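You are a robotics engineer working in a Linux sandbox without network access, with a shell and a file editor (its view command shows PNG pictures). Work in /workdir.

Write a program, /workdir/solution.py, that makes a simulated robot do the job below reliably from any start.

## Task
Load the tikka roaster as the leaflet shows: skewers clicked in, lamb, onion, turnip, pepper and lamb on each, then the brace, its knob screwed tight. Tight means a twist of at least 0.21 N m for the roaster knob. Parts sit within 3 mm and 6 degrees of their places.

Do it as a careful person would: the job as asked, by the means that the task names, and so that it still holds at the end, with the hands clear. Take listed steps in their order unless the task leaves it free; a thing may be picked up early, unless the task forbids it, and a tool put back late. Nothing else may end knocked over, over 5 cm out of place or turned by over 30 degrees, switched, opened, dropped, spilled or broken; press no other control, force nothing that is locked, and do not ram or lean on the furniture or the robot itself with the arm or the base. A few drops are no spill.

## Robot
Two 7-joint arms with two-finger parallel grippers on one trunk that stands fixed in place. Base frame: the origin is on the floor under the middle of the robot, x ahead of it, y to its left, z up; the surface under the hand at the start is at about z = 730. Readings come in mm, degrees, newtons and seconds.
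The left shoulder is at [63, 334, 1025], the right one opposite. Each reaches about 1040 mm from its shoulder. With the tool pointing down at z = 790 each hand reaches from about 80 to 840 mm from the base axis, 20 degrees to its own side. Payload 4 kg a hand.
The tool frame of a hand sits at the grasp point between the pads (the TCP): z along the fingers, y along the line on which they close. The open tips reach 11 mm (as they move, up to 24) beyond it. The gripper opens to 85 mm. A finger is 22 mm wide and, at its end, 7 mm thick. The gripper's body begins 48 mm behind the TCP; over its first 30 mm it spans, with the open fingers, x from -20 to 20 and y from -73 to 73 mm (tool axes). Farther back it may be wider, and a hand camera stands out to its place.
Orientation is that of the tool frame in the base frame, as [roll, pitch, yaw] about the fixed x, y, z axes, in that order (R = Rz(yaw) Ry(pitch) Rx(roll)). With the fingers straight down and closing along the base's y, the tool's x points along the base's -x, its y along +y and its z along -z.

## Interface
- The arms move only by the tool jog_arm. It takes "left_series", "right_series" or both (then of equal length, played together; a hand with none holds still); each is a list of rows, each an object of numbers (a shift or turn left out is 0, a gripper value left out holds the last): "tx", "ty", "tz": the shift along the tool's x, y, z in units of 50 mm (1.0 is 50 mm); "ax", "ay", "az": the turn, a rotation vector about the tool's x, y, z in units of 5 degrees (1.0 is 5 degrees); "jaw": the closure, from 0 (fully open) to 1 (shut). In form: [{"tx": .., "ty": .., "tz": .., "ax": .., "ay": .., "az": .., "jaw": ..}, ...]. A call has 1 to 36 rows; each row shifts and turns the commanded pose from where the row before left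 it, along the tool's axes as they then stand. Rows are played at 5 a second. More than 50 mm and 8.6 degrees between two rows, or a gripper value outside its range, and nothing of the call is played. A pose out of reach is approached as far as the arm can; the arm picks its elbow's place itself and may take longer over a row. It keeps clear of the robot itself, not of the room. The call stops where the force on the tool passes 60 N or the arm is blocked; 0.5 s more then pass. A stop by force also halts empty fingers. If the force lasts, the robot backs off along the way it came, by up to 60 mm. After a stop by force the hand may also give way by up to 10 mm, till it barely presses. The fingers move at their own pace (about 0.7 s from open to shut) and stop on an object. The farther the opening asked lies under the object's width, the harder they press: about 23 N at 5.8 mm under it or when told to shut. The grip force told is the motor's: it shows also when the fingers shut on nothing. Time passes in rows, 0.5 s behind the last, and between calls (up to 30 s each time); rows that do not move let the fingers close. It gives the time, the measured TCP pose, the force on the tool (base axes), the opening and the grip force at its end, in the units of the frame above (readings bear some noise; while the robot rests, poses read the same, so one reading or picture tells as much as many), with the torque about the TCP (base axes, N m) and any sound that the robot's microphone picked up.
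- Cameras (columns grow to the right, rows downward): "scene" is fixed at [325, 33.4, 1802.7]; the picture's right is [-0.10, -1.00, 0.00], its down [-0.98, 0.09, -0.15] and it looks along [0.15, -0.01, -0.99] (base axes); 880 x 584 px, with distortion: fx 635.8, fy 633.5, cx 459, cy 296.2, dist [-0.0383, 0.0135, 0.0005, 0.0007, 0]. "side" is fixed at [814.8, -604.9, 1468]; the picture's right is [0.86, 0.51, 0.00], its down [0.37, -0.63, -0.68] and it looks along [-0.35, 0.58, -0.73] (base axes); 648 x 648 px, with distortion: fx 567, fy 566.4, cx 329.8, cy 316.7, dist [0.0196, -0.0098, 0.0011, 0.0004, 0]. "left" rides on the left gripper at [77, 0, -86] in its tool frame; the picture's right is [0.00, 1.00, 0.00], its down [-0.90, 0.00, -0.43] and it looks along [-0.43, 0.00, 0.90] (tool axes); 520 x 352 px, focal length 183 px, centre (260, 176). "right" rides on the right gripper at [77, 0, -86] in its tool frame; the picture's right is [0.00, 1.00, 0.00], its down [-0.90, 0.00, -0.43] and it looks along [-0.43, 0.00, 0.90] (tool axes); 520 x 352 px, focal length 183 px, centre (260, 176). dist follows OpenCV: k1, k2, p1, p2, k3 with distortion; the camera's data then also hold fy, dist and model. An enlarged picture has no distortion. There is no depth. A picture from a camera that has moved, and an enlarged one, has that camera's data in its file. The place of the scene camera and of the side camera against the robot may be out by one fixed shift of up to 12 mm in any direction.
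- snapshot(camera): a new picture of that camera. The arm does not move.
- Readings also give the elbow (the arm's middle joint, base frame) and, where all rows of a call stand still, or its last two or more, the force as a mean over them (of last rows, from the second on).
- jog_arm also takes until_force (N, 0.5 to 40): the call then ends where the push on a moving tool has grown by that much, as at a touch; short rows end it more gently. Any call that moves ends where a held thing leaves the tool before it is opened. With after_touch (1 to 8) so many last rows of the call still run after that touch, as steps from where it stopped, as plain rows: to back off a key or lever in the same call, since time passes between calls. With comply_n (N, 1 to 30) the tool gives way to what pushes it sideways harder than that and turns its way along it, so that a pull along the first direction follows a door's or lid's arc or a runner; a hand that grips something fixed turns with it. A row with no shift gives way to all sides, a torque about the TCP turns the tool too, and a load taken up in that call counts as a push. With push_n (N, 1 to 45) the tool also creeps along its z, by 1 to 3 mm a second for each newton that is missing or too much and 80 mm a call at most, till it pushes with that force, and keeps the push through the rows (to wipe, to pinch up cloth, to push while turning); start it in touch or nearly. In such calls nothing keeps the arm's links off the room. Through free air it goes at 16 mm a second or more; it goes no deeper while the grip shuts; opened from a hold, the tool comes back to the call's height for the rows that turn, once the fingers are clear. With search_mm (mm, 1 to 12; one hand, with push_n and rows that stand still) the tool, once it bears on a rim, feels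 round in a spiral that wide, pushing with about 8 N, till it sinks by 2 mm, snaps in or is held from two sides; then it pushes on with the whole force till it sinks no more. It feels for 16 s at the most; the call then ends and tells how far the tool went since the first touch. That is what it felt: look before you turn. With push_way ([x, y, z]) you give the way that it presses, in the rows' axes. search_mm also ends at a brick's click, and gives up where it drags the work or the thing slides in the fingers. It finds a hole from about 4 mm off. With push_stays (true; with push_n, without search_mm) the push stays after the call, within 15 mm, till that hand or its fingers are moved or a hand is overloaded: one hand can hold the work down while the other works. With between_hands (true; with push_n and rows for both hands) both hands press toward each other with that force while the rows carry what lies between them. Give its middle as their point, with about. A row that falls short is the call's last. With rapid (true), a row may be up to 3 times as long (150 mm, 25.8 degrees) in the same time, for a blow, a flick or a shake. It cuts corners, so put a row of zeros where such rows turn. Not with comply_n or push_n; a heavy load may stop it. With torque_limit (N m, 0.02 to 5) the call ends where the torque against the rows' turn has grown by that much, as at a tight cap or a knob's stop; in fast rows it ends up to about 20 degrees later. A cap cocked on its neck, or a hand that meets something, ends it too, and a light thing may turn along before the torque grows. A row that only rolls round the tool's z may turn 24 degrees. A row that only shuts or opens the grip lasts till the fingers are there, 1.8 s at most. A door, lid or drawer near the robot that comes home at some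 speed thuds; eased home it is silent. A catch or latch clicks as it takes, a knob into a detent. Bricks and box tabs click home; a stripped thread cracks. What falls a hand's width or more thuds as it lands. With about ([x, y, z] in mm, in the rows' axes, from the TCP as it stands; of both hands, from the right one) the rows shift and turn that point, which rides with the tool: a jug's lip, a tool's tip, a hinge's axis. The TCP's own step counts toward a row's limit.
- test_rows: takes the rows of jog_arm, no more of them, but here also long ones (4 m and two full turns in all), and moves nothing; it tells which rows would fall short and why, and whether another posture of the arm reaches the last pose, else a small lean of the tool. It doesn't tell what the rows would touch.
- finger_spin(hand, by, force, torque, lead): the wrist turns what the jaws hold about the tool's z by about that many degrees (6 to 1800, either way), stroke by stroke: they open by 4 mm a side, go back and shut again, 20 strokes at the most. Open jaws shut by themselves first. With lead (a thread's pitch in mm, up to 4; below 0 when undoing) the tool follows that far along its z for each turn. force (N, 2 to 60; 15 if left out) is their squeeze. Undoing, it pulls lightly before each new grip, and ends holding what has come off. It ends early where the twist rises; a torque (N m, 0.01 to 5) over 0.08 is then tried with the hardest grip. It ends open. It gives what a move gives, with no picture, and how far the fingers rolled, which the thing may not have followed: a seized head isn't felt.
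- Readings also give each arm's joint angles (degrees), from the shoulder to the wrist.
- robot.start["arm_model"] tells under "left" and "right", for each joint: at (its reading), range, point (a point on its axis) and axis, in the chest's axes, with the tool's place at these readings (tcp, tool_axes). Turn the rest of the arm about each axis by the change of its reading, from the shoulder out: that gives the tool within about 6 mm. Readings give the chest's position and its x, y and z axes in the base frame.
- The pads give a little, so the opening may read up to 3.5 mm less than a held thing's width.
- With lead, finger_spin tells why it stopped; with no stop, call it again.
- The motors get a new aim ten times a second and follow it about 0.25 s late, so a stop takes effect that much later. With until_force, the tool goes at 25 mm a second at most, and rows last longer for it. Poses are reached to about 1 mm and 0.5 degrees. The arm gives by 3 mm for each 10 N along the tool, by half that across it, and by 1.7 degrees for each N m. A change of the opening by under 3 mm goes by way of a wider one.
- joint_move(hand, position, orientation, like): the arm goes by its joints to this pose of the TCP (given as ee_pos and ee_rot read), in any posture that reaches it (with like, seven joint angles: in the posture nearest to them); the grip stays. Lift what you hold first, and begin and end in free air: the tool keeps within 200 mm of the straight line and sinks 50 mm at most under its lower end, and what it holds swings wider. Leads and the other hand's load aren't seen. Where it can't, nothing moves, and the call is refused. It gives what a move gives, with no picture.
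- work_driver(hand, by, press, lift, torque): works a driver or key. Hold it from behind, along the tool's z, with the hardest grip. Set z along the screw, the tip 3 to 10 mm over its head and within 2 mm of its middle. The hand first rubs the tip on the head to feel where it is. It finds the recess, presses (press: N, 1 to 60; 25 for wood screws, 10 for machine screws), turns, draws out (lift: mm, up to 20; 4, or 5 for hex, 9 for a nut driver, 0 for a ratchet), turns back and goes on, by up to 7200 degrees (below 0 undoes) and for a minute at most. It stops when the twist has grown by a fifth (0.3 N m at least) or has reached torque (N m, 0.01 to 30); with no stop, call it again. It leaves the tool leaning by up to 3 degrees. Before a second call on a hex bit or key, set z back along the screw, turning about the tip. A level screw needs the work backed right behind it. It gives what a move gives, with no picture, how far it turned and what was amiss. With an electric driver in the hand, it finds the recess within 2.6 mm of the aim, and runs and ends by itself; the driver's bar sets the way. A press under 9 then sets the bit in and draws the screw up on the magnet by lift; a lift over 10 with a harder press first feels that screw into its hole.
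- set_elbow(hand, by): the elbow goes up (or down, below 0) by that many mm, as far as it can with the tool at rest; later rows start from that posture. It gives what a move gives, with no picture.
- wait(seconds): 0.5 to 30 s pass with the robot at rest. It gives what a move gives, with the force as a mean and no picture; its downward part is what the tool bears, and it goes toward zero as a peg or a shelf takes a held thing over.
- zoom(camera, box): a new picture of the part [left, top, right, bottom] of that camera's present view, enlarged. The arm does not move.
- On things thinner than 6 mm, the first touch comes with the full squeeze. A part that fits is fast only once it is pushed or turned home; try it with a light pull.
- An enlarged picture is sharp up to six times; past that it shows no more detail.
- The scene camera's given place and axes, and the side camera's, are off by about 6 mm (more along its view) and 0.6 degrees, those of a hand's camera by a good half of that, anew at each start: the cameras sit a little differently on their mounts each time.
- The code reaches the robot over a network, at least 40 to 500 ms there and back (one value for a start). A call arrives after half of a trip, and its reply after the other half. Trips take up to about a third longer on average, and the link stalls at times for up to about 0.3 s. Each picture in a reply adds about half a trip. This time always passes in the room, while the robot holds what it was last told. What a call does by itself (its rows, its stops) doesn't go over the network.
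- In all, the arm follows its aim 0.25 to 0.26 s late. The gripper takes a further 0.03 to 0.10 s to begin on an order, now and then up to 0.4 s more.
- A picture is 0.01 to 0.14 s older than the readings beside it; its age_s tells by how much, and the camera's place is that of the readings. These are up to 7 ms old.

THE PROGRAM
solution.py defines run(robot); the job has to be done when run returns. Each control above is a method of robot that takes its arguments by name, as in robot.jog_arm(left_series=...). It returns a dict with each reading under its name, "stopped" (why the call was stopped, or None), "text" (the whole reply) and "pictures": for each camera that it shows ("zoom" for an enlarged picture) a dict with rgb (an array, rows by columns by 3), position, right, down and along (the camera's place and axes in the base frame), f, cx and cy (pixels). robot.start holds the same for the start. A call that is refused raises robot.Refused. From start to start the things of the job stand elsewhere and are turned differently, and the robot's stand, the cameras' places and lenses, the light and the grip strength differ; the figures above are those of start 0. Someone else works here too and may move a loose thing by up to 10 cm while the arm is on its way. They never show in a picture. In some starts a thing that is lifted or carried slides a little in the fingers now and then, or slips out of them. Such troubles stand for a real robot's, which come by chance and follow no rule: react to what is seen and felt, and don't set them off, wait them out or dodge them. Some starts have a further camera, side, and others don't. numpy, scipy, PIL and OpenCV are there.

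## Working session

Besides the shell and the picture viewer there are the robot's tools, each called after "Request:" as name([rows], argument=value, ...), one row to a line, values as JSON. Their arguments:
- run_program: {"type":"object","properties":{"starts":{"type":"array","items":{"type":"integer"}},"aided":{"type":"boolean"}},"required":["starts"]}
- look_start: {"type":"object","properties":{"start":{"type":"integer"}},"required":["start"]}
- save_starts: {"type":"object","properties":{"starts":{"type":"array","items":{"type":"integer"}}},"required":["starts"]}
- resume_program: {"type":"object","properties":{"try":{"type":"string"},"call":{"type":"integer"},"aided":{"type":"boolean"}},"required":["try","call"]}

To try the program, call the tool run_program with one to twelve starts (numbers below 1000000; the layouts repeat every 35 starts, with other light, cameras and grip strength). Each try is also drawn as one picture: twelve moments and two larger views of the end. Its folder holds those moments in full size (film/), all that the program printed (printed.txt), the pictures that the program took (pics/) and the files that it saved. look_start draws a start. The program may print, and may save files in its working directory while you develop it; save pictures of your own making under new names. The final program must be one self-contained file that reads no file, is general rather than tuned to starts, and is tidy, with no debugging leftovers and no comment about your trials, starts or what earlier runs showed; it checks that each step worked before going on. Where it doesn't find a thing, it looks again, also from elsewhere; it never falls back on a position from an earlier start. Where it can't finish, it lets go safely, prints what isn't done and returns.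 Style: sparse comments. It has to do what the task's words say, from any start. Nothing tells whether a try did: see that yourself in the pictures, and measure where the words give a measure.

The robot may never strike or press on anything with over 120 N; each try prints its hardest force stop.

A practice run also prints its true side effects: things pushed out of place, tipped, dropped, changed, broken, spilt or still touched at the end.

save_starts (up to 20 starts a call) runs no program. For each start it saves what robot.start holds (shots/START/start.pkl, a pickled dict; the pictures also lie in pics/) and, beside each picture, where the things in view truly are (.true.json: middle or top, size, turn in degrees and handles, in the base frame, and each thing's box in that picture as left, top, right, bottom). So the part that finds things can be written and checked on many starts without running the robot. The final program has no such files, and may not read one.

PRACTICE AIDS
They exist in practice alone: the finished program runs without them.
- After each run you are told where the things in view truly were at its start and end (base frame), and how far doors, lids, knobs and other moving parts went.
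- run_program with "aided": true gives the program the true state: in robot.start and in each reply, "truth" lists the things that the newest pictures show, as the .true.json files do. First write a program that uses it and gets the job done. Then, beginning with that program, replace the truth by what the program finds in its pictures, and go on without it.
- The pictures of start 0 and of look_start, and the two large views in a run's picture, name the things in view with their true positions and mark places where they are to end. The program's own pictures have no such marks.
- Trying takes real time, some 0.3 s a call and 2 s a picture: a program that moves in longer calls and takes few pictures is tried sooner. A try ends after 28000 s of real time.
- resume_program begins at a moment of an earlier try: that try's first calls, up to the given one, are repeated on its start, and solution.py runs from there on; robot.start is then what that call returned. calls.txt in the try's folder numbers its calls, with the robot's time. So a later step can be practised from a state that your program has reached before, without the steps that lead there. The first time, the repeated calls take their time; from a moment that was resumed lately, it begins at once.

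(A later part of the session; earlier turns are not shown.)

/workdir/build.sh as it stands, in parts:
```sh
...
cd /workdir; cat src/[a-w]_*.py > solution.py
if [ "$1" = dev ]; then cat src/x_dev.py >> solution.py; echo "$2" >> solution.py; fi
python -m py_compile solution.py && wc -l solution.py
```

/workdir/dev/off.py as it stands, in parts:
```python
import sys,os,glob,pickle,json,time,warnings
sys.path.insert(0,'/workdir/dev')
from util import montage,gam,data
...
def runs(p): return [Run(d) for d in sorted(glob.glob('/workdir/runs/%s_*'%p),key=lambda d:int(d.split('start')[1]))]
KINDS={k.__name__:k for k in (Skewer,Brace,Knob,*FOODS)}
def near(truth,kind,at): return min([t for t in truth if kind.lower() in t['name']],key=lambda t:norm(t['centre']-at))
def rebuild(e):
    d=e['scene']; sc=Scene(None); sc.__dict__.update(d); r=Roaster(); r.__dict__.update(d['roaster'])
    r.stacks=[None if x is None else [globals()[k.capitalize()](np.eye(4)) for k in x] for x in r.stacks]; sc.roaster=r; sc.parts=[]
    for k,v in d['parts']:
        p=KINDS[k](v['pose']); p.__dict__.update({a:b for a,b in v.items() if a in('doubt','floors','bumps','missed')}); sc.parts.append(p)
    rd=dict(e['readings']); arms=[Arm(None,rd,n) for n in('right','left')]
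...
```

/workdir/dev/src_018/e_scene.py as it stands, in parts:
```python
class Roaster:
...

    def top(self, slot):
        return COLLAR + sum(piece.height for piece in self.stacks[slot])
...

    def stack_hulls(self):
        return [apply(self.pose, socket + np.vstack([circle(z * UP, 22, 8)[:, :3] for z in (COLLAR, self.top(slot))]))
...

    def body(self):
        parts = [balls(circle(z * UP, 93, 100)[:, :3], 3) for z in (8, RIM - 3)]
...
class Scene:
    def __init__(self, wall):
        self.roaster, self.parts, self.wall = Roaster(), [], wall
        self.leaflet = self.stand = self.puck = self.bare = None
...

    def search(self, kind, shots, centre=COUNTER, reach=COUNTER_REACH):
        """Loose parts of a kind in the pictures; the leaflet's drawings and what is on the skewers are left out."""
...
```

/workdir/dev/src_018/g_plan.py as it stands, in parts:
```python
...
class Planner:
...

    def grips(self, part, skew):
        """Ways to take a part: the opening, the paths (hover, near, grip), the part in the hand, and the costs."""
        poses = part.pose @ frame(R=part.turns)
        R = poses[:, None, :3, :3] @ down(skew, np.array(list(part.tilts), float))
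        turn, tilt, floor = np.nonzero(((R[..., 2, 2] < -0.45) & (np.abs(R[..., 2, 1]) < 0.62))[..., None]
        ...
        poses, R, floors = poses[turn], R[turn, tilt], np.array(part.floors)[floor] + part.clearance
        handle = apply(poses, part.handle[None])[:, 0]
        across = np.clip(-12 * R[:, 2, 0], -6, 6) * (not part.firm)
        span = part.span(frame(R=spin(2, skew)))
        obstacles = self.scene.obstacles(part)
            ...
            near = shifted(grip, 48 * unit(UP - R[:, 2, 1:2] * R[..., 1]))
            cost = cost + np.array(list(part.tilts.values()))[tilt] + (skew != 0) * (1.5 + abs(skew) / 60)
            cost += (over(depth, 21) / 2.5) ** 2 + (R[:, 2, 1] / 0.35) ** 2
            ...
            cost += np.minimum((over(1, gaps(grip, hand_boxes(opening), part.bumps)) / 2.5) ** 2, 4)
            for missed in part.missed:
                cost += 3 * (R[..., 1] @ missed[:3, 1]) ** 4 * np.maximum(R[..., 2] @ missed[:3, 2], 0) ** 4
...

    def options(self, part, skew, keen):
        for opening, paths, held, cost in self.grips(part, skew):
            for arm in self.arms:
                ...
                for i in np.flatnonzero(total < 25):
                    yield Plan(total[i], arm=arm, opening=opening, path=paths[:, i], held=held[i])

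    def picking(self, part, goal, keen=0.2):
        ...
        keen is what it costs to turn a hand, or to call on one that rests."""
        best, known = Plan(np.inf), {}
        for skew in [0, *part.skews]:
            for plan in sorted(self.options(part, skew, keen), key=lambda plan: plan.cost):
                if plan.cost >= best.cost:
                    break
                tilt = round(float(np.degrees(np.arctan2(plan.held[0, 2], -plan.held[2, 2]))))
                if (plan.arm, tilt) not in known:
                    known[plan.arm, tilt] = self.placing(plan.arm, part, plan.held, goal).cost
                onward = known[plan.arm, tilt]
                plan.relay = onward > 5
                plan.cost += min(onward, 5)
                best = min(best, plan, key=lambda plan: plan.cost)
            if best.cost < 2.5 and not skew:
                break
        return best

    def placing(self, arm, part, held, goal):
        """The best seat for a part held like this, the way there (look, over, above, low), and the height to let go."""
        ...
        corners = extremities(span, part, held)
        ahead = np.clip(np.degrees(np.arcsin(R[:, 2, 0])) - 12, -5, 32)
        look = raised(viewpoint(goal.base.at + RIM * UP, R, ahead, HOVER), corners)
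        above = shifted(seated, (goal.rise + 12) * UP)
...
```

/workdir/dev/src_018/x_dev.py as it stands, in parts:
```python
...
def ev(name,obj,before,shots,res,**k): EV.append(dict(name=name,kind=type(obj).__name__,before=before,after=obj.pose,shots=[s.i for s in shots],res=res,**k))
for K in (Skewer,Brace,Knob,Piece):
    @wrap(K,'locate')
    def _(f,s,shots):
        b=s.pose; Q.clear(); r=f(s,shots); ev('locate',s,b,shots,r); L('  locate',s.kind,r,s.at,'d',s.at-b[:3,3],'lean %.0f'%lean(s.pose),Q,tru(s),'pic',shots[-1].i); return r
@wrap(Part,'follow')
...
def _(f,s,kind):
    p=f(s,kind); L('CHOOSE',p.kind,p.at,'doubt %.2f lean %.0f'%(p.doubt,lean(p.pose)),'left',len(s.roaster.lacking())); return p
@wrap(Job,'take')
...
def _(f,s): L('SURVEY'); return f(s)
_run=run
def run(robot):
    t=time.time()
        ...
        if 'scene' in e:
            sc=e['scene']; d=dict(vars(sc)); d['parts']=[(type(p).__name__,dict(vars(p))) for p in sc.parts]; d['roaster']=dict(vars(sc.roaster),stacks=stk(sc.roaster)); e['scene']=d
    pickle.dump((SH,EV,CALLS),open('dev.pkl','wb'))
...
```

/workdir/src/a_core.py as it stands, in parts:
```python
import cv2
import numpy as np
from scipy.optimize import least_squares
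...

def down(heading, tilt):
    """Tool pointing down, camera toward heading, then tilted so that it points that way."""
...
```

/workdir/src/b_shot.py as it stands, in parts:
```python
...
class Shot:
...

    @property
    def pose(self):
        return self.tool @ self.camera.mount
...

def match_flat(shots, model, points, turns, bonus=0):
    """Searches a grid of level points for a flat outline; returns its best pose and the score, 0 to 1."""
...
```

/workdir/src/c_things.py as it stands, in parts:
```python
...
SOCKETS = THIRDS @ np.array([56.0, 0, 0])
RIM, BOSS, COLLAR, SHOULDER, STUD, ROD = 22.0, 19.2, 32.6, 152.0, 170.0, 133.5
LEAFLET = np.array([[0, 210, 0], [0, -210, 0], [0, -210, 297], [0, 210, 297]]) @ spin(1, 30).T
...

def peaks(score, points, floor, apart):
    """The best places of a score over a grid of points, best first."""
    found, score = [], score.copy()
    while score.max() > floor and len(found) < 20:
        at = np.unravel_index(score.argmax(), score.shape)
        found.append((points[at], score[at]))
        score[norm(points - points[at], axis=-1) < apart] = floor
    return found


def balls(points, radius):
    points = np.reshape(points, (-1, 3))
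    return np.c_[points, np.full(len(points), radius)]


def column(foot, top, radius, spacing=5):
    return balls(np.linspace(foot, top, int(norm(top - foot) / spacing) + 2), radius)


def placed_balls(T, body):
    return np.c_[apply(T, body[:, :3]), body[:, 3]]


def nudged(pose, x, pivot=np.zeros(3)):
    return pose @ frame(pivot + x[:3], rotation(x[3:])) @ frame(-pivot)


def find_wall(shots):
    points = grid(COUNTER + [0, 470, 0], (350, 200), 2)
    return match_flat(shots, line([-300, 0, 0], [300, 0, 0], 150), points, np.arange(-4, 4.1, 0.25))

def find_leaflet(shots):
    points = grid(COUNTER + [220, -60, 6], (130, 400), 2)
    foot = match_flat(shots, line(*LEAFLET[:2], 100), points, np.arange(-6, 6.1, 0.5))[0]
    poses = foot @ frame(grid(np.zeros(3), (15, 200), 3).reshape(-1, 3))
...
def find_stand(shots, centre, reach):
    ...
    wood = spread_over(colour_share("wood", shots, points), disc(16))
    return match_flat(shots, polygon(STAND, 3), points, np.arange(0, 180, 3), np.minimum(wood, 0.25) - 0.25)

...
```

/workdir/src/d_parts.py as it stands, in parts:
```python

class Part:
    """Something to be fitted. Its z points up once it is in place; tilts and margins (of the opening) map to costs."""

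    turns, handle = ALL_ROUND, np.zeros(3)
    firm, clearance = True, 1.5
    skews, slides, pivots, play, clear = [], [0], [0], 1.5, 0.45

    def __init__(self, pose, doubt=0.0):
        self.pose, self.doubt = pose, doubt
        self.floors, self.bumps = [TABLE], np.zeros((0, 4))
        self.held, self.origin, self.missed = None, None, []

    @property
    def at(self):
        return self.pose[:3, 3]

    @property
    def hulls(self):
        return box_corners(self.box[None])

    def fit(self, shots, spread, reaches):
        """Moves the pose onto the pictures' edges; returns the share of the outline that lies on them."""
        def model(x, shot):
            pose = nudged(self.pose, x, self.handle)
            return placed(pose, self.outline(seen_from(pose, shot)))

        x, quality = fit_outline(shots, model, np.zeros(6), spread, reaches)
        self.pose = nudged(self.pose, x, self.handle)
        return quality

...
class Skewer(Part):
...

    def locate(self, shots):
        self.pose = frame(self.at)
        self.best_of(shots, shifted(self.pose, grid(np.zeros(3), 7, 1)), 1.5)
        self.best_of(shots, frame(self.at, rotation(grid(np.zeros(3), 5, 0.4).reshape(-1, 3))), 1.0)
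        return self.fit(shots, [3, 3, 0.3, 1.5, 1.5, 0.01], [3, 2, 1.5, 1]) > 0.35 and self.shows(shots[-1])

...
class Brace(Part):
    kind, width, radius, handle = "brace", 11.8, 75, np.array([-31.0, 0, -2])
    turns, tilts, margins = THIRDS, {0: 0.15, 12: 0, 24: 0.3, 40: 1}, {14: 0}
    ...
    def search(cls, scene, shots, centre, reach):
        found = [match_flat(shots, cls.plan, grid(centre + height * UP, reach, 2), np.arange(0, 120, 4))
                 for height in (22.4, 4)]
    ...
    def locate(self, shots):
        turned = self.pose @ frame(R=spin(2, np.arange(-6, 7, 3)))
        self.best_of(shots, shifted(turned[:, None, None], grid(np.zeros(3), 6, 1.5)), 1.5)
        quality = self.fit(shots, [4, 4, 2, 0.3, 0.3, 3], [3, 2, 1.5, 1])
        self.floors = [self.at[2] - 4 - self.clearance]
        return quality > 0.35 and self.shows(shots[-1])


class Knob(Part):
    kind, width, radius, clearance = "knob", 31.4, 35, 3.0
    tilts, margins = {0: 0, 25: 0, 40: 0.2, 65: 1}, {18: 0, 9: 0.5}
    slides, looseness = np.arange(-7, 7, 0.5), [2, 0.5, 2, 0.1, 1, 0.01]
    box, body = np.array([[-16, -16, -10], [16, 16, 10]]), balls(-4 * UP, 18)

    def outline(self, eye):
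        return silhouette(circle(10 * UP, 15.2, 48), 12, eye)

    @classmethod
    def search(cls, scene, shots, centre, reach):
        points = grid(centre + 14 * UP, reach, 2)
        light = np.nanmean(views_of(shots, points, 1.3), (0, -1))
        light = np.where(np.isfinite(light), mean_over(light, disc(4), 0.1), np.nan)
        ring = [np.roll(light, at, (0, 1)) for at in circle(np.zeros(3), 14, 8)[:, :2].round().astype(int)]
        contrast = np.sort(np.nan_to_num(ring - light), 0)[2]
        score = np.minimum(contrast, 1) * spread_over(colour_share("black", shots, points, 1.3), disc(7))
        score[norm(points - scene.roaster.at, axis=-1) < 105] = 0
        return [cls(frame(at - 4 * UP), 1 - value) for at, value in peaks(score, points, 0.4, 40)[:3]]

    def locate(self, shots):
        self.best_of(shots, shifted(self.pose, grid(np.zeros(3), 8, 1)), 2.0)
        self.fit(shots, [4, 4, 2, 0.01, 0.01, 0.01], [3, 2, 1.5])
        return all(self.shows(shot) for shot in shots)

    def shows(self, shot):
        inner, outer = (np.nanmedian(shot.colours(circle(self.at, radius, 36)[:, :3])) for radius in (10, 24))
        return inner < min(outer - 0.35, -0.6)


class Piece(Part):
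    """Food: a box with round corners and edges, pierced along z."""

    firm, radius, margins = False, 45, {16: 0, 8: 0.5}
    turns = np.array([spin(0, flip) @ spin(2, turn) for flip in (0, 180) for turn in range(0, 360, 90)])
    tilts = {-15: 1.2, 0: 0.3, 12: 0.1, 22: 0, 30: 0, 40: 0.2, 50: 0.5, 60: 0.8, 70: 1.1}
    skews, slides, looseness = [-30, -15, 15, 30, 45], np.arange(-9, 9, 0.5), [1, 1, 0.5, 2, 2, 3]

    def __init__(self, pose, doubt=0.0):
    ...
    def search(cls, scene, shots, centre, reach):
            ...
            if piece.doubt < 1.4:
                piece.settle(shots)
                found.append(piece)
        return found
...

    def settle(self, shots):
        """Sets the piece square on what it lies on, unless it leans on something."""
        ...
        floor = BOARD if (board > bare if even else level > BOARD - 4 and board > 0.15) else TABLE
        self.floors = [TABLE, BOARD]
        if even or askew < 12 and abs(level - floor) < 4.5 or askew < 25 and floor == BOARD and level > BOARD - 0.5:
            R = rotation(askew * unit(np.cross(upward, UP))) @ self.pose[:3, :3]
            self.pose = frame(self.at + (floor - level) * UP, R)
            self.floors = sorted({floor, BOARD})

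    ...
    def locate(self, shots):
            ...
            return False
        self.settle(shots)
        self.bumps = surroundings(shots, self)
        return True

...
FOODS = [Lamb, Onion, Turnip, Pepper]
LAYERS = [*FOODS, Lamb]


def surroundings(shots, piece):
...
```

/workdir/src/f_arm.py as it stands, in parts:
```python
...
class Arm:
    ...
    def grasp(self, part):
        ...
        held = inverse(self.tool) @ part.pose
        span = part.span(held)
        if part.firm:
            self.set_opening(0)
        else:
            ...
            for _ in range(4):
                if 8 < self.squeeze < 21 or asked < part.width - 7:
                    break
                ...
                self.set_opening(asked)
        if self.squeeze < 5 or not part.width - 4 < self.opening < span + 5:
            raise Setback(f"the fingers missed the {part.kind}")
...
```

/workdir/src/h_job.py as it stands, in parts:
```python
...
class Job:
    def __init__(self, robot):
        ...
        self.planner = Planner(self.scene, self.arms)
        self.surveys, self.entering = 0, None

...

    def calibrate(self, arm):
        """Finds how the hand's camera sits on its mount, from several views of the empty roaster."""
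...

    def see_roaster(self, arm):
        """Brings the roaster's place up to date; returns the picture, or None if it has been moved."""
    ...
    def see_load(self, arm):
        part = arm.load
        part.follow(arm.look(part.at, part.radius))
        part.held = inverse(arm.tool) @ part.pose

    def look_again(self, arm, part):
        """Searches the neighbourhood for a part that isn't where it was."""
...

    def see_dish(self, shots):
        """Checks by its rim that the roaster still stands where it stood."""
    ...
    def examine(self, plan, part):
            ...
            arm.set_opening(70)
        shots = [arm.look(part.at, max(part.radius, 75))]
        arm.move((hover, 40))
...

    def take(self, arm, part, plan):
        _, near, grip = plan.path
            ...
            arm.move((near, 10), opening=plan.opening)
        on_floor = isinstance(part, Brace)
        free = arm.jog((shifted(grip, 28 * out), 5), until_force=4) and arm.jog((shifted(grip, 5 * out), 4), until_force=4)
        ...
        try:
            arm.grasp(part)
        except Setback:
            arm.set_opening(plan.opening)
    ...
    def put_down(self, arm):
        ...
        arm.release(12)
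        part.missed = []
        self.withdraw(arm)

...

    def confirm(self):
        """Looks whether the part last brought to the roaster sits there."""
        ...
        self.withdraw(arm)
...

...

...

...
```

View /workdir/v/a.png

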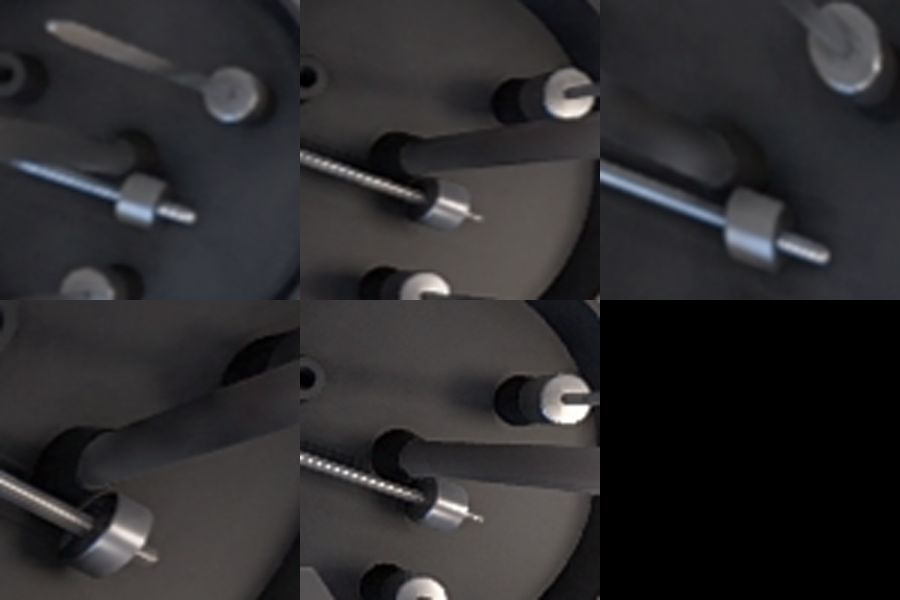

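```bash
cd /workdir/dev; export OMP_NUM_THREADS=1 OPENBLAS_NUM_THREADS=1; cat > e3.py <<'E'
from ed import *
# ---- core / shot
sub('a','import cv2\n','from itertools import product\n\nimport cv2\n')
sub('a','def down(heading','''def rigid(model, points):
    """The poses that carry the model's points closest to each set of points."""
    middle = points.mean(-2)
    u, _, v = np.linalg.svd(np.swapaxes(points - middle[..., None, :], -1, -2) @ (model - model.mean(0)))
    u[..., 2] *= np.linalg.det(u @ v)[..., None]
    return frame(middle, u @ v) @ frame(-model.mean(0))


def down(heading''')
cut('c','def peaks(','def balls(','')
cut('b','def match_flat(',None,'''def peaks(score, points, floor, apart):
    """The best places of a score over a grid of points, best first."""
    found, score = [], score.copy()
    while score.max() > floor and len(found) < 20:
        at = np.unravel_index(score.argmax(), score.shape)
        found.append((points[at], score[at]))
        score[norm((points - points[at])[..., :2], axis=-1) < apart] = floor
    return found


def match_flat(shots, model, points, turns, bonus=0):
    """Searches a grid of level points for a flat outline; returns poses with their scores (0 to 1), best first."""
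    step = points[1, 0, 0] - points[0, 0, 0]
    edges = np.array([flat_edges(shot, points) for shot in shots])
    edges = np.nansum(edges, 0) / np.maximum(np.isfinite(edges).sum(0), 1)
    best, heading = np.full(edges.shape, -2.0), np.zeros(edges.shape)
    for turn in turns:
        m = placed(frame(R=spin(2, turn)), model)
        cells = np.round(m[:, :2] / step).astype(int)
        half = np.abs(cells).max(0)
        kernel = np.zeros(2 * half + 1, complex)
        np.add.at(kernel, tuple((cells + half).T), -(m[:, 3] + 1j * m[:, 4]) ** 2 / len(m))
        score = spread_over(edges.real, kernel.real) + spread_over(edges.imag, kernel.imag) + bonus
        heading[score > best] = turn
        best = np.maximum(best, score)
    return [(frame(at[:3], spin(2, at[3])), score) for at, score in peaks(best, np.dstack([points, heading]), -2, 60)]
''')
sub('c','np.arange(-4, 4.1, 0.25))','np.arange(-4, 4.1, 0.25))[0]')
sub('c','np.arange(-6, 6.1, 0.5))[0]','np.arange(-6, 6.1, 0.5))[0][0]')
sub('c','np.minimum(wood, 0.25) - 0.25)','np.minimum(wood, 0.25) - 0.25)[0]')
sub('c','RIM, BOSS, COLLAR, SHOULDER, STUD, ROD = 22.0,','DISH, RIM, BOSS, COLLAR, SHOULDER, STUD, ROD = 4.5, 22.0,')
# ---- parts
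cut('d','class Part:','    @property\n    def at','''class Part:
    """Something to be fitted. Its z points up once it is in place.
    A hold is a handle, a turn of the hand and a cost; tilts and margins (of the opening) map to costs."""

    turns, handle, focus = ALL_ROUND, np.zeros(3), np.zeros(3)
    firm, thin, clearance = True, False, 1.5
    slides, pivots, play, clear = [0], [0], 1.5, 0.45

    def __init__(self, pose, doubt=0.0):
        self.pose, self.doubt = pose, doubt
        self.floors, self.bumps = [TABLE], np.zeros((0, 4))
        self.held = self.origin = self.lay = None

    @property
    def holds(self):
        return [(self.handle, np.eye(3), 0)]

    @property
    def middle(self):
        return apply(self.pose, self.focus[None])[0]

''')
sub('d','''    def locate(self, shots):
        self.pose = frame(self.at)''','''    def locate(self, scene, shots):
        self.pose = frame(self.at)''')
sub('d','''        return self.fit(shots, [3, 3, 0.3, 1.5, 1.5, 0.01], [3, 2, 1.5, 1]) > 0.35 and self.shows(shots[-1])''',
'''        quality = self.fit(shots, [3, 3, 0.3, 1.5, 1.5, 0.01], [3, 2, 1.5, 1])
        self.origin = self.pose
        return quality > 0.35 and self.shows(shots[-1])''')
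sub('d','kind, width, radius, handle = "brace", 11.8, 75, np.array([-31.0, 0, -2])','kind, width, radius, handle, thin = "brace", 11.8, 75, np.array([-31.0, 0, -2]), True')
cut('d','''        found = [match_flat(shots, cls.plan''','        turned = self.pose','''        points = grid(centre + 22.4 * UP, reach, 2)
        puck = spread_over(colour_share("wood", shots, points), disc(15))
        pose, score = match_flat(shots, cls.plan, points, np.arange(0, 120, 4), np.minimum(2 * puck, 0.5) - 0.5)[0]
        return [cls(pose)] if score > 0.4 else []

    def locate(self, scene, shots):
''')
sub('d','''        self.floors = [self.at[2] - 4 - self.clearance]
        return quality > 0.35 and self.shows(shots[-1])
''','''        self.floors = [self.at[2] - 4 - self.clearance]
        self.origin = self.pose
        return quality > 0.35 and self.shows(shots[-1])


class Fallen:
    """A steel part that may lie anyhow: flat turns it level, and its anchors may each be at another height."""

    thin, play, clear, pivots = True, 0.5, 0.5, np.arange(-16, 16, 0.5)

    @classmethod
    def match(cls, shot, shots, points, turns):
        """Matches the outline flat in one picture, then sets it at the heights on which all pictures agree."""
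        model = placed(cls.flat, cls(cls.flat).outline(900 * cls.flat[2, :3]))
        for pose, score in match_flat([shot], model, points, turns)[:2]:
            views = [view for view in shots if np.isfinite(view.colours(apply(pose, model[:, :3]))).mean() > 0.5]
            if score > 0.3 and len(views) > 1:
                part = cls(pose @ cls.flat)
                anchors = shot.on_level(shot.project(apply(part.pose, cls.anchors)), pose[2, 3] + cls.rises[..., None])
                part.best_of(views, rigid(cls.anchors, anchors), 1.5)
                part.doubt = 1.5 * (1 - part.fit(views, cls.freedom, [3, 2, 1.5]))
                yield part

    @classmethod
    def search(cls, scene, shots, centre, reach):
        found = []
        for shot, level in product(shots, cls.levels):
            points = grid(centre + level * UP, reach, 2)
            rows, columns = np.nonzero(np.isfinite(views_of([shot], points, 1.3)[0, ..., 0]))
            if len(rows) > 3000:
                found += cls.match(shot, shots, points[min(rows):max(rows), min(columns):max(columns)], cls.headings)
        distinct = []
        for part in sorted(found, key=lambda part: part.doubt):
            if part.doubt < 0.9 and part.middle[2] > TABLE - 8 and not any(part.beside(other) for other in distinct):
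                distinct.append(part)
        return distinct

    def locate(self, scene, shots):
        level = self.pose @ inverse(self.flat)
        turns = bearing(level[:3, 0]) + np.arange(-14, 15, 1)
        found = [part for part in self.match(shots[-1], shots, grid(level[:3, 3], 100, 1.25), turns) if part.beside(self)]
        if found:
            self.pose = found[0].pose
        return self.fit(shots, self.freedom, [2, 1.5, 1]) > 0.35 and self.shows(shots[-1])


class FallenSkewer(Fallen, Skewer):
    focus, radius, slides = 55 * UP, 100, np.arange(-6, 6.5)
    turns, tilts = spin(2, np.arange(0, 360, 10)), {-60: 2, -45: 1.5, 45: 0.3, 55: 0, 65: 0, 78: 0.5, 90: 1}
    holds = [(height * UP, np.eye(3), cost) for height, cost in ((45, 0), (30, 0.3), (70, 0.2), (95, 0.5), (115, 1))]
    flat, levels, headings = frame(R=spin(1, 90)) @ frame(-focus), [14], np.arange(0, 360, 2)
    anchors, freedom = np.array([[0, 0, 0], [0, 10, 0], [0, 0, ROD]]), [3, 3, 3, 3, 3, 0.01]
    rises = np.array([(foot, foot, tip) for foot, tip in product(range(-18, 30, 2), range(-30, 70, 2))])

    def outline(self, eye):
        foot = [flanks(-12 * UP, -2 * UP, [10], 5, eye), flanks(-25 * UP, -17 * UP, [3], 3, eye)]
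        for height, facing in ((0, 1), (-13.4, -1)):
            rim = circle(height * UP, 10, 16)
            foot.append(rim[1::2] if facing * (eye[2] - height) > 0.3 * norm(eye) else
                        circle(height * UP, 10, 16, R=spin(2, bearing(eye) - 79))[:8])
        return np.vstack([self.rod(8 * UP, ROD * UP, eye), *foot])


class FallenBrace(Fallen, Brace):
    tilts = {-20: 1, **Brace.tilts}
    flat, levels, headings = np.eye(4), [12, STUD], np.arange(0, 120, 4)
    anchors, freedom = SOCKETS, [3, 3, 3, 3, 3, 3]
    rises = np.array(list(product(range(-16, 33, 4), repeat=3)))
''')
sub('d','''    def fit(self, shots, spread, reaches):
        """Moves the pose onto''','''    def beside(self, other):
        return norm((self.middle - other.middle)[:2]) < 24

    def fit(self, shots, spread, reaches):
        """Moves the pose onto''')
sub('d','''    def locate(self, shots):
        self.best_of(shots, shifted(self.pose, grid(np.zeros(3), 8, 1)), 2.0)''','''    def locate(self, scene, shots):
        self.best_of(shots, shifted(self.pose, grid(np.zeros(3), 8, 1)), 2.0)''')
sub('d','''    tilts = {-15: 1.2, 0: 0.3, 12: 0.1, 22: 0, 30: 0, 40: 0.2, 50: 0.5, 60: 0.8, 70: 1.1}
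    skews, slides, looseness = [-30, -15, 15, 30, 45], np.arange(-9, 9, 0.5), [1, 1, 0.5, 2, 2, 3]
''','''    tilts = {-30: 1.8, -15: 1.2, 0: 0.3, 12: 0.1, 22: 0, 30: 0, 40: 0.2, 50: 0.5, 60: 0.8, 70: 1.1, 90: 1.5}
    holds = [(np.zeros(3), spin(2, skew), (skew != 0) * (1.5 + abs(skew) / 60)) for skew in (0, -15, 15, -30, 30, 45)]
    holds.append((np.zeros(3), spin(0, 90), 1))
    slides, looseness = np.arange(-9, 9, 0.5), [1, 1, 0.5, 2, 2, 3]
''')
sub('d','                piece.settle(shots)\n','                piece.settle(scene, shots)\n')
sub('d','    def settle(self, shots):','    def settle(self, scene, shots):')
sub('d','''        self.floors = [TABLE, BOARD]
        if even or''','''        self.floors = [TABLE, BOARD]
        if scene.roaster.holds(self.at):
            floor, even, self.floors = TABLE + DISH, False, [TABLE + DISH]
        if even or''')
sub('d','            self.floors = sorted({floor, BOARD})','            self.floors = [other for other in self.floors if other >= floor]')
sub('d','''    def locate(self, shots):
        seen = self.at
''','''    def locate(self, scene, shots):
        seen = self.at
        for shot in shots:
            scene.mask(shot)
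''')
sub('d','''        self.settle(shots)
        self.bumps = surroundings(shots, self)
''','''        self.settle(scene, shots)
        if not scene.roaster.holds(self.at):
            self.bumps = surroundings(shots, self)
''')
sub('d','LAYERS = [*FOODS, Lamb]\n','LAYERS = [*FOODS, Lamb]\nFALLEN = {Skewer: FallenSkewer, Brace: FallenBrace}\n')
# ---- scene
sub('e','''    def top(self, slot):''','''    def holds(self, point):
        return norm((point - self.at)[:2]) < 88

    def top(self, slot):''')
cut('e','    def stack_hulls(self):','    def body(self):','''    def hulls(self):
        """What stands up from the dish, as convex bodies."""
        posts = [(np.zeros(3), 8, 12, STUD)]
        for slot, stack in enumerate(self.stacks):
            if stack is not None:
                posts += [(SOCKETS[slot], 3, COLLAR, COLLAR + ROD), (SOCKETS[slot], 10, BOSS, COLLAR)]
            if stack:
                posts.append((SOCKETS[slot], 22, COLLAR, self.top(slot)))
        return [apply(self.pose, np.vstack([circle(at + z * UP, radius, 8)[:, :3] for z in heights]))
                for at, radius, *heights in posts]

''')
cut('e','    def search(self, kind',None,'''    def mask(self, shot):
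        """Blanks out the leaflet's drawings and what is on the skewers."""
        shot.hide([apply(self.leaflet, LEAFLET), *self.roaster.hulls()])

    def missed(self, part):
        """The grips that went wrong on such a part in this place."""
        return [grip for other, grip in self.misses if type(other) is type(part) and other.beside(part)]

    def doubt(self, part):
        return part.doubt + 0.25 * len(self.missed(part))

    def search(self, kind, shots, centre=COUNTER, reach=COUNTER_REACH):
        centre = np.r_[centre[:2], TABLE]
        for shot in shots:
            self.mask(shot)
        found = kind.search(self, shots, centre, reach)
        sure = [part for part in found if not self.missed(part)]
        if kind in FALLEN and len(sure) < self.roaster.lacking().count(kind):
            for shot, part in product(shots, sure):
                shot.hide(apply(part.pose, part.hulls))
            found += FALLEN[kind].search(self, shots, centre, reach)
        return [part for part in found if self.wall_gap(part.middle) > 8]

    def resting_place(self, part):
        """Where a part can be put down: its stand, or a bare place within easy reach, upright or as it lay."""
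        if part.origin is not None:
            return Goal(Part(part.origin), frame(R=part.turns), 30, 0)
        points, bare = self.bare
        nearest = cKDTree(self.obstacles(part)[:, :2]).query(points[..., :2])[0]
        score = np.minimum(nearest, 110) - 0.15 * norm(points[..., :2] - [430, 30], axis=-1)
        score -= 400 * (1 - spread_over(bare, disc(10)))
        spot = points[np.unravel_index(score.argmax(), score.shape)]
        seats = frame(R=np.concatenate([ALL_ROUND, ALL_ROUND @ part.lay])) @ frame(-part.focus)
        lowest = apply(seats, part.hulls.reshape(-1, 3))[..., 2].min(-1)
        goal = Goal(Part(frame(spot)), shifted(seats, -np.outer(lowest, UP)), 20, 0)
        goal.costs += np.repeat([100 * isinstance(part, Skewer), 4], len(ALL_ROUND))
        return goal
''')
sub('e','self.roaster, self.parts, self.wall = Roaster(), [], wall','self.roaster, self.wall = Roaster(), wall\n        self.parts, self.misses = [], []')
# ---- arm
sub('f','''        span = part.span(held)
        if part.firm:''','''        span = part.span(held)
        least = min(span, part.width)
        if part.firm:''')
sub('f','asked < part.width - 7','asked < least - 7')
sub('f','not part.width - 4 < self.opening','not least - 4 < self.opening')
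# ---- planner
sub('g','def grips(self, part, skew):','def grips(self, part, handle, skew, extra):')
sub('g','R = poses[:, None, :3, :3] @ down(skew, np','R = poses[:, None, :3, :3] @ skew @ down(0, np')
sub('g','handle = apply(poses, part.handle[None])[:, 0]','handle = apply(poses, handle[None])[:, 0]')
sub('g','part.span(frame(R=spin(2, skew)))','part.span(frame(R=skew.T))')
sub('g',' + (skew != 0) * (1.5 + abs(skew) / 60)',' + extra')
sub('g','for missed in part.missed:','for missed in self.scene.missed(part):')
sub('g','''    def options(self, part, skew, keen):
        for opening, paths, held, cost in self.grips(part, skew):''','''    def options(self, part, hold, keen):
        for opening, paths, held, cost in self.grips(part, *hold):''')
sub('g','held=held[i])','held=held[i], handle=hold[0])')
cut('g','        best, known = Plan(np.inf), {}','    def placing(','''        best, known = Plan(np.inf), {}
        for hold in part.holds:
            if best.cost < hold[2] + 1:
                continue
            for plan in sorted(self.options(part, hold, keen), key=lambda plan: plan.cost):
                if plan.cost >= best.cost:
                    break
                way = plan.arm, *plan.held[:3, 2].round(2), *plan.handle
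                if way not in known:
                    known[way] = self.placing(plan.arm, part, plan.held, goal).cost
                plan.relay = known[way] > 5
                plan.cost += min(known[way], 5)
                best = min(best, plan, key=lambda plan: plan.cost)
        return best

''')
sub('g','''        ahead = np.clip(np.degrees(np.arcsin(R[:, 2, 0])) - 12, -5, 32)
''','''        tilt = np.degrees(np.arctan2(R[:, 2, 0], -R[:, 2, 2]))
        ahead = np.clip(np.clip(tilt - 12, -5, 32), tilt - 55, tilt + 10)
''')
E
python e3.py; python - <<'E'
import sys; sys.path.insert(0,'/workdir/dev')
from ed import *
cut('h','    def calibrate(self, arm):','    def see_roaster(','''    def look_round(self, arm, point, radius):
        """Pictures of a place from four sides."""
        shots = []
        for turn, tilt, aside in ((-60, 5, 90), (0, 45, -70), (0, 22, 0), (60, 5, -90)):
            turned, more = (a.ravel() for a in np.meshgrid(np.arange(-60, 61, 15), np.arange(-20, 31, 10)))
            R = down(bearing(point - arm.kinematics.shoulder) + turn + turned, tilt + more)
            poses = viewpoint(point, R, tilt + more - 14, HOVER + 15, aside)
            self.travel(arm, self.planner.best_view(arm, poses, (turned / 80) ** 2 + (more / 25) ** 2)[None])
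            if arm.opening < 80:
                arm.set_opening(OPEN)
            shots.append(arm.look(point, radius))
        return shots

    def calibrate(self, arm):
        """Finds how the hand's camera sits on its mount, from several views of the empty roaster."""
        for _ in range(4):
            if self.roaster.calibrate(arm.camera, self.look_round(arm, self.roaster.at + 25 * UP, 125)):
                return
            if not self.roaster.find([arm.look()]):
                self.roaster.find(self.photograph()[0])
        raise Unfinished(f"the {arm.name} camera couldn't be set by the roaster")

''')
sub('h','part.follow(arm.look(part.at, part.radius))','part.follow(arm.look(part.middle, part.radius))')
cut('h','    def look_again(self, arm, part):','    def see_dish(','''    def look_again(self, kind, point):
        """Searches the neighbourhood of a point afresh for parts of a kind."""
        point = np.clip(point, COUNTER - [240, 300, -15], COUNTER + [130, 220, 15])
        shots = self.look_round(self.arms[int(point[1] > self.roaster.at[1])], point, 170)
        self.see_dish(shots)
        found = self.scene.search(kind, shots, point, 230)
        self.scene.parts = found + [part for part in self.scene.parts
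                                    if not (isinstance(part, kind) and any(part.beside(new) for new in found))]

    def choose(self, kind):
        """The next part of a kind; an awkward one goes first, while there is a choice of places for it."""
        needed = self.roaster.lacking().count(kind)
        for again in range(2 * len(SURVEY_SHIFTS)):
            known = sorted((part for part in self.scene.parts if isinstance(part, kind)), key=self.scene.doubt)
            known = [part for part in known[:needed] if self.scene.doubt(part) < (1.5 if again > 1 else 0.8)]
            if len(known) == needed or known and (self.lost is None or again > 1):
                self.lost = None
                return max(known, key=lambda part: lean(part.pose) / 90 + self.roaster.holds(part.at)
                           - 2 * self.scene.doubt(part))
            if again == 0 and self.lost is not None:
                self.look_again(kind, self.lost)
            elif again % 3 == 2:
                self.look_again(kind, self.roaster.at)
            else:
                wide, tiles = self.photograph()
                self.see_dish(wide)
                self.take_stock(wide, tiles)
        raise Unfinished(f"no {kind.kind} was found")

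    def lose(self, part):
        self.scene.parts.remove(part)
        self.lost = part.middle

''')
sub('h','self.surveys, self.entering = 0, None','self.surveys, self.entering, self.lost = 0, None, None')
cut('h','        shots = [arm.look(part.at, max(part.radius, 75))]','    def take(self','''        shots = [arm.look(part.middle, max(part.radius, 75))]
        arm.move((hover, 40))
        self.see_dish([arm.look()])
        return shots + [arm.look(part.middle, max(part.radius, 75))]

    def locate(self, part, shots):
        before = part.pose
        if not part.locate(self.scene, shots):
            part.pose = before
            self.lose(part)
            raise Setback(f"the {part.kind} isn't where it was seen")

    def plan_pick(self, part, keen):
        plan = self.planner.picking(part, self.roaster.goal(part), keen)
        if plan.cost > 16:
            raise Setback(f"there is no safe grip on the {part.kind}")
        return plan

    def pick(self, part):
        grip = np.zeros((4, 4))
        try:
            plan = self.plan_pick(part, 0.2)
            grip = plan.path[2]
            shots = self.examine(plan, part)
            self.locate(part, shots)
            plan = self.plan_pick(part, 0.5)
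            for _ in range(2):
                arm, grip = plan.arm, plan.path[2]
                self.travel(arm, plan.path)
                arm.way_out = [plan.path[1], plan.path[0]]
                arm.move((plan.path[1], 35), opening=plan.opening)
                shots.append(arm.look(part.middle, part.radius))
                self.locate(part, shots)
                plan = self.plan_pick(part, 3)
                if plan.arm is arm and norm(turn_between(arm.tool, plan.path[1])) < 18:
                    self.take(arm, part, plan)
                    return plan
            raise Setback(f"the way the {part.kind} lies is unclear")
        except Setback:
            self.scene.misses.append((type(part)(part.pose), grip))
            raise

''')
cut('h','        on_floor = isinstance(part, Brace)','        try:\n            arm.grasp','''        part.handle, part.lay = plan.handle, part.pose[:3, :3]
        spare = part.thin * (fingertip(part.width) - apply(plan.held, part.handle[None])[0, 2])
        free = arm.jog((shifted(grip, 28 * out), 5), until_force=4) and arm.jog((shifted(grip, 5 * out), 4), until_force=4)
        if not (free and arm.jog((shifted(grip, -5 * part.thin * out), 1.5), until_force=3.5)):
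            if (arm.tool - grip)[:3, 3] @ out > max(spare, 4):
                raise Setback(f"a finger met something beside the {part.kind}")
            arm.move((shifted(arm.tool, (fingertip(part.width) - fingertip(plan.opening) + 0.4) * out), 2))
        part.pose = grip @ plan.held
        if isinstance(part, Brace) and part.origin is not None:
            self.scene.puck = part.origin
''')
sub('h','        part.missed = []\n','')
cut('h','    def confirm(self):','    def tighten(','''    def confirm(self):
        """Looks whether the part last brought to the roaster sits there."""
        arm, part, plan = self.entering
        self.withdraw(arm)
        for aside in (0, 50, -50):
            arm.move((plan.path[0] @ frame([0, aside, 0]), 40), opening=70)
            shot = self.see_roaster(arm) or self.see_roaster(arm)
            part.pose = self.roaster.pose @ plan.seat
            seated = shot is not None and part.shows(shot)
            if seated:
                break
        self.entering = None
        if seated:
            self.scene.parts.remove(part)
            self.roaster.add(part, plan.seat)
        else:
            self.lose(part)
        return seated

''')
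cut('h','    def recover(self):','    def carry_out(','''    def recover(self):
        """Leaves both hands empty and lifted."""
        for arm in self.arms:
            if arm.load and arm.holding:
                self.entering = None
                self.withdraw(arm)
                self.put_down(arm)
            elif arm.load:
                if not self.entering:
                    self.lose(arm.load)
                arm.release(12)
            self.withdraw(arm)
        if self.entering:
            self.confirm()

''')
E
cd ..; python - <<'E'
s=open('src/x_dev.py').read()
s=s.replace("for K in (Skewer,Brace,Knob,Piece):","for K in (Skewer,Brace,Knob,Piece,Fallen):").replace("""    def _(f,s,shots):
        b=s.pose; Q.clear(); r=f(s,shots); ev('locate',s,b,shots,r)""","""    def _(f,s,sc,shots):
        b=s.pose; Q.clear(); r=f(s,sc,shots); ev('locate',s,b,shots,r,roaster=sc.roaster.pose,stacks=stk(sc.roaster),leaflet=sc.leaflet)""")
s=s.replace("_run=run\n","""@wrap(Job,'look_again')
def _(f,s,kind,point):
    L('LOOK',kind.kind,point); t=time.time(); n=len(SH); f(s,kind,point); F=[p for p in s.scene.parts if isinstance(p,kind)]
    EV.append(dict(name='again',kind=kind.__name__,point=point,shots=list(range(n,len(SH))),found=[(type(p).__name__,p.pose,p.doubt) for p in F],roaster=s.roaster.pose,stacks=stk(s.roaster),leaflet=s.scene.leaflet,wall=s.scene.wall))
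    L('  found',*['%s%s%.1f'%(type(p).__name__,p.middle.round().astype(int),s.scene.doubt(p)) for p in F],'pic',n,'%.0fs'%(time.time()-t))
DROPS={}; RNG=np.random.default_rng()
@wrap(Job,'bring')
def _(f,s,arm,plan,goal,*a):
    k=arm.load.kind
    if DROPS.get(k,0)>0:
        DROPS[k]-=1; u=RNG.random()
        if u<0.2: pass
        elif u<0.45: s.travel(arm,plan.path); arm.move((shifted(arm.tool,np.r_[RNG.uniform(-120,30),RNG.uniform(-150,150),0]),40))
        else:
            s.travel(arm,plan.path); v=RNG.uniform(0,1.6); p=plan.path
            arm.move(*([(p[0]+v*(p[1]-p[0]),35)] if v<1 else [(p[1],35),(p[1]+(v-1)*(p[2]-p[1]),25)]))
            if v>1: arm.way_out=[p[2],p[1]]
        L('FORCED DROP',k,arm.load.at); arm.set_opening(arm.opening+12); arm.play([{}]*4)
    return f(s,arm,plan,goal,*a)
_run=run
""").replace("p.doubt,lean(p.pose))","s.scene.doubt(p),lean(p.pose))").replace("L('CHOOSE',p.kind,","L('CHOOSE',type(p).__name__,")
s=s.replace("d['roaster']=","d['misses']=[]; d['roaster']=")
open('src/x_dev.py','w').write(s)
s=open('dev/off.py').read()
s=s.replace("(Skewer,Brace,Knob,*FOODS)","(Skewer,Brace,Knob,*FOODS,FallenSkewer,FallenBrace)").replace("sc.parts=[]\n","sc.parts=[]; sc.misses=[]\n").replace(",'missed')",")")
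s+='''
def scene_of(e):
    sc=Scene(e.get('wall',frame([0,490,730]))); sc.leaflet=e['leaflet']; sc.roaster.pose=e['roaster']
    sc.roaster.stacks=[None if x is None else [globals()[k.capitalize()](np.eye(4)) for k in x] for x in e['stacks']]; return sc
'''
open('dev/off.py','w').write(s)
E
cd dev; cat > s20.py <<'E'
from off import *
r=Run('018_16'); e=[e for e in r.EV if e['name']=='roaster'][-1]
sc=scene_of(dict(roaster=e['after'],stacks=e['stacks'],leaflet=find_leaflet([r.shot(i) for i in range(0,12,3)])[0]))
for first in (44,56):
    S=[r.shot(i) for i in range(first,first+12) if (i-first)%3]
    t=time.time(); F=sc.search(Skewer,S); print(time.time()-t,[(type(p).__name__,p.middle,round(lean(p.pose)),round(p.doubt,2)) for p in F])
ims=[]
for s in S:
    im=draw(s,None,.7)
    for p in F: draw(s,placed(p.pose,p.outline(seen_from(p.pose,s))),.7,im=im)
    ims.append(im)
montage(ims,3,'/workdir/v/a.png')
E
python s20.py
```

```text
44.97077512741089 [('FallenSkewer', array([592.18, 115.66, 731.55]), 102, np.float64(0.68)), ('FallenSkewer', array([ 670.47, -159.04,  752.75]), 86, np.float64(0.79)), ('FallenSkewer', array([603.65, 174.79, 750.5 ]), 86, np.float64(0.85)), ('FallenSkewer', array([ 457.25, -181.25,  735.14]), 86, np.float64(0.9))]
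36.313342332839966 [('FallenSkewer', array([582.97, 120.54, 768.64]), 70, np.float64(0.66)), ('FallenSkewer', array([ 659.22, -163.03,  781.9 ]), 69, np.float64(0.67))]
```

View /workdir/v/a.png

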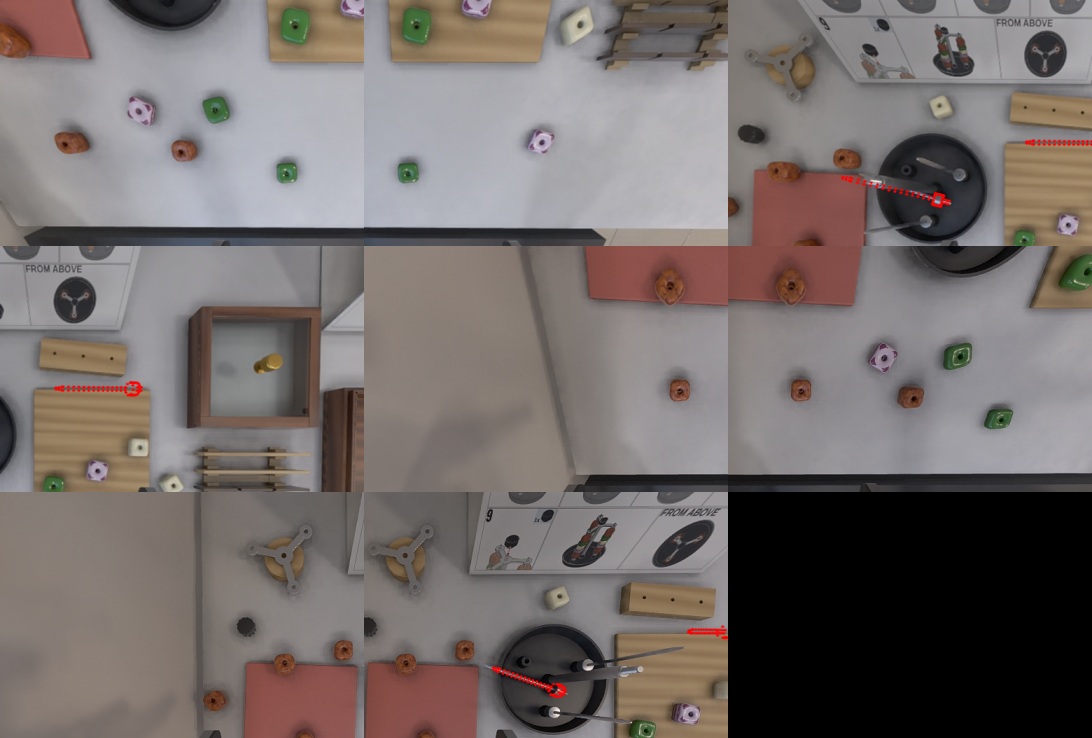

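```bash
cd /workdir/dev; export OMP_NUM_THREADS=1 OPENBLAS_NUM_THREADS=1; python - <<'E'
from ed import *
sub('d','''                part.doubt = 1.5 * (1 - part.fit(views, cls.freedom, [3, 2, 1.5]))
''','''                part.doubt = 1.5 * (1 - part.fit(views, cls.freedom, [3, 2, 1.5]))
                part.doubt += np.nanmean(colour_share("board", views, apply(part.pose, cls.steel)))
''')
sub('d','''    anchors, freedom = np.array([[0, 0, 0], [0, 10, 0], [0, 0, ROD]]), [3, 3, 3, 3, 3, 0.01]
''','''    anchors, freedom = np.array([[0, 0, 0], [0, 10, 0], [0, 0, ROD]]), [3, 3, 3, 3, 3, 0.01]
    steel = np.vstack([np.outer(np.arange(10, 120, 8), UP), circle(-7 * UP, 7, 16)[:, :3]])
''')
sub('d','''    anchors, freedom = SOCKETS, [3, 3, 3, 3, 3, 3]
''','''    anchors, freedom, steel = SOCKETS, [3] * 6, np.vstack(-np.linspace(0.2, 0.8, 7)[:, None, None] * SOCKETS)
''')
E
cat > s21.py <<'E'
from off import *
r=Run('018_8'); e=[e for e in r.EV if e['name']=='hard'][0]
rng=np.random.default_rng(int(sys.argv[2]))
for k in range(int(sys.argv[3])):
    sc,arms,pl,_=rebuild(e); sc.parts=[p for p in sc.parts if isinstance(p,Brace)]
    for a in arms: a.readings[a.name+'_grip_width']=85
    ro=sc.roaster
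    if sys.argv[1]=='piece':
        layer=rng.integers(5); n=rng.integers(3); K=LAYERS[layer]; side=rng.random()<(.5 if K in(Lamb,Turnip) else .15)
        ro.stacks=[[k(np.eye(4)) for k in LAYERS[:layer+(s<n)]] for s in range(3)]
        while 1:
            xy=rng.uniform(-72,72,2)
            if 26<norm(xy)<72 and norm(SOCKETS[:,:2]-xy,axis=1).min()>27: break
        R=spin(2,rng.uniform(0,360))@spin(1,90*side)
        p=K(frame(apply(ro.pose,np.r_[xy,DISH+(K.width+1 if side else K.height)/2][None])[0],R)); p.floors=[TABLE+DISH]
        txt='%s L%d side%d r%.0f ds%.0f'%(K.kind,layer,side,norm(xy),norm(SOCKETS[:,:2]-xy,axis=1).min())
    else:
        n=rng.integers(3); ro.stacks=[[] if s<n else None for s in range(3)]
        while 1:
            dish=rng.random()<.6; xy=rng.uniform(-70,70,2) if dish else rng.uniform(-200,200,2); h=rng.uniform(0,360)
            p=FallenSkewer(frame(np.r_[ro.at[:2]+xy,745 if dish else 740],spin(2,h)@spin(1,82 if dish else 93)))
            B=placed_balls(p.pose,p.body); O=sc.obstacles(); O=O[(O[:,2]>752)|(not dish)]
            if (not dish or norm(xy)<65) and (norm(B[:,None,:3]-O[:,:3],axis=-1)-B[:,3:]-O[:,3]).min()>0 and B[:,0].max()<770: break
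        txt='skewer n%d dish%d'%(n,dish)
    sc.parts.append(p); t=time.time(); q=pl.picking(p,ro.goal(p))
    print(txt,'cost %.1f'%q.cost,*((q.arm.name[0],ptxt(q.path[2]),q.held[:3,2],q.handle[2],'relay'*int(q.relay)) if q.cost<99 else ()),'%.0fs'%(time.time()-t),flush=True)
E
(python s21.py piece 0 60 > /tmp/mc_p.txt 2>&1 &); (python s21.py skewer 0 40 > /tmp/mc_s.txt 2>&1 &); sleep 45; tail -n 4 /tmp/mc_p.txt /tmp/mc_s.txt; cd ..; ./build.sh dev "LIMIT=1900"
```

```text
==> /tmp/mc_p.txt <==
  File "/workdir/dev/s21.py", line 2, in <module>
    r=Run('018_8'); e=[e for e in r.EV if e['name']=='hard'][0]
                      ~~~~~~~~~~~~~~~~~~~~~~~~~~~~~~~~~~~~~~^^^
IndexError: list index out of range

==> /tmp/mc_s.txt <==
  File "/workdir/dev/s21.py", line 2, in <module>
    r=Run('018_8'); e=[e for e in r.EV if e['name']=='hard'][0]
                      ~~~~~~~~~~~~~~~~~~~~~~~~~~~~~~~~~~~~~~^^^
IndexError: list index out of range
2027 solution.py
```

```bash
cd /workdir/dev; export OMP_NUM_THREADS=1 OPENBLAS_NUM_THREADS=1; sed -i "s/018_8/018_29/" s21.py; (python s21.py piece 0 60 > /tmp/mc_p.txt 2>&1 &); (python s21.py skewer 0 40 > /tmp/mc_s.txt 2>&1 &); sleep 45; tail -n 5 /tmp/mc_p.txt /tmp/mc_s.txt
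```

```text
==> /tmp/mc_p.txt <==
onion L1 side0 r68 ds43 cost 13.8 l [509. 123. 760.] h-51 t40 [ 0.64  0.   -0.77] 0.0  2s
lamb L4 side0 r60 ds48 cost 9.8 l [543. 134. 760.] h-42 t40 [ 0.64  0.   -0.77] 0.0  7s
lamb L4 side1 r60 ds42 cost 12.6 l [552. 139. 769.] h162 t-30 [ 0.87  0.   -0.5 ] 0.0  4s
turnip L2 side0 r41 ds33 cost inf 2s
onion L1 side0 r70 ds62 cost 8.9 l [636.  79. 759.] h3 t0 [ 0.  0. -1.] 0.0  3s

==> /tmp/mc_s.txt <==
skewer n0 dish0 cost 7.4 l [346. 231. 758.] h150 t-3 [ 1.  0. -0.] 45.0 relay 1s
skewer n1 dish1 cost 8.9 l [559. 112. 761.] h-43 t9 [ 1.  0. -0.] 30.0 relay 1s
skewer n0 dish0 cost 3.5 l [666. 260. 757.] h89 t-28 [ 0.91  0.   -0.42] 30.0  1s
skewer n1 dish1 cost 2.9 l [638. 192. 765.] h51 t-37 [ 0.71  0.   -0.71] 95.0  2s
skewer n2 dish1 cost 4.2 r [662.   6. 766.] h-7 t8 [ 1.  0. -0.] 95.0  5s
```

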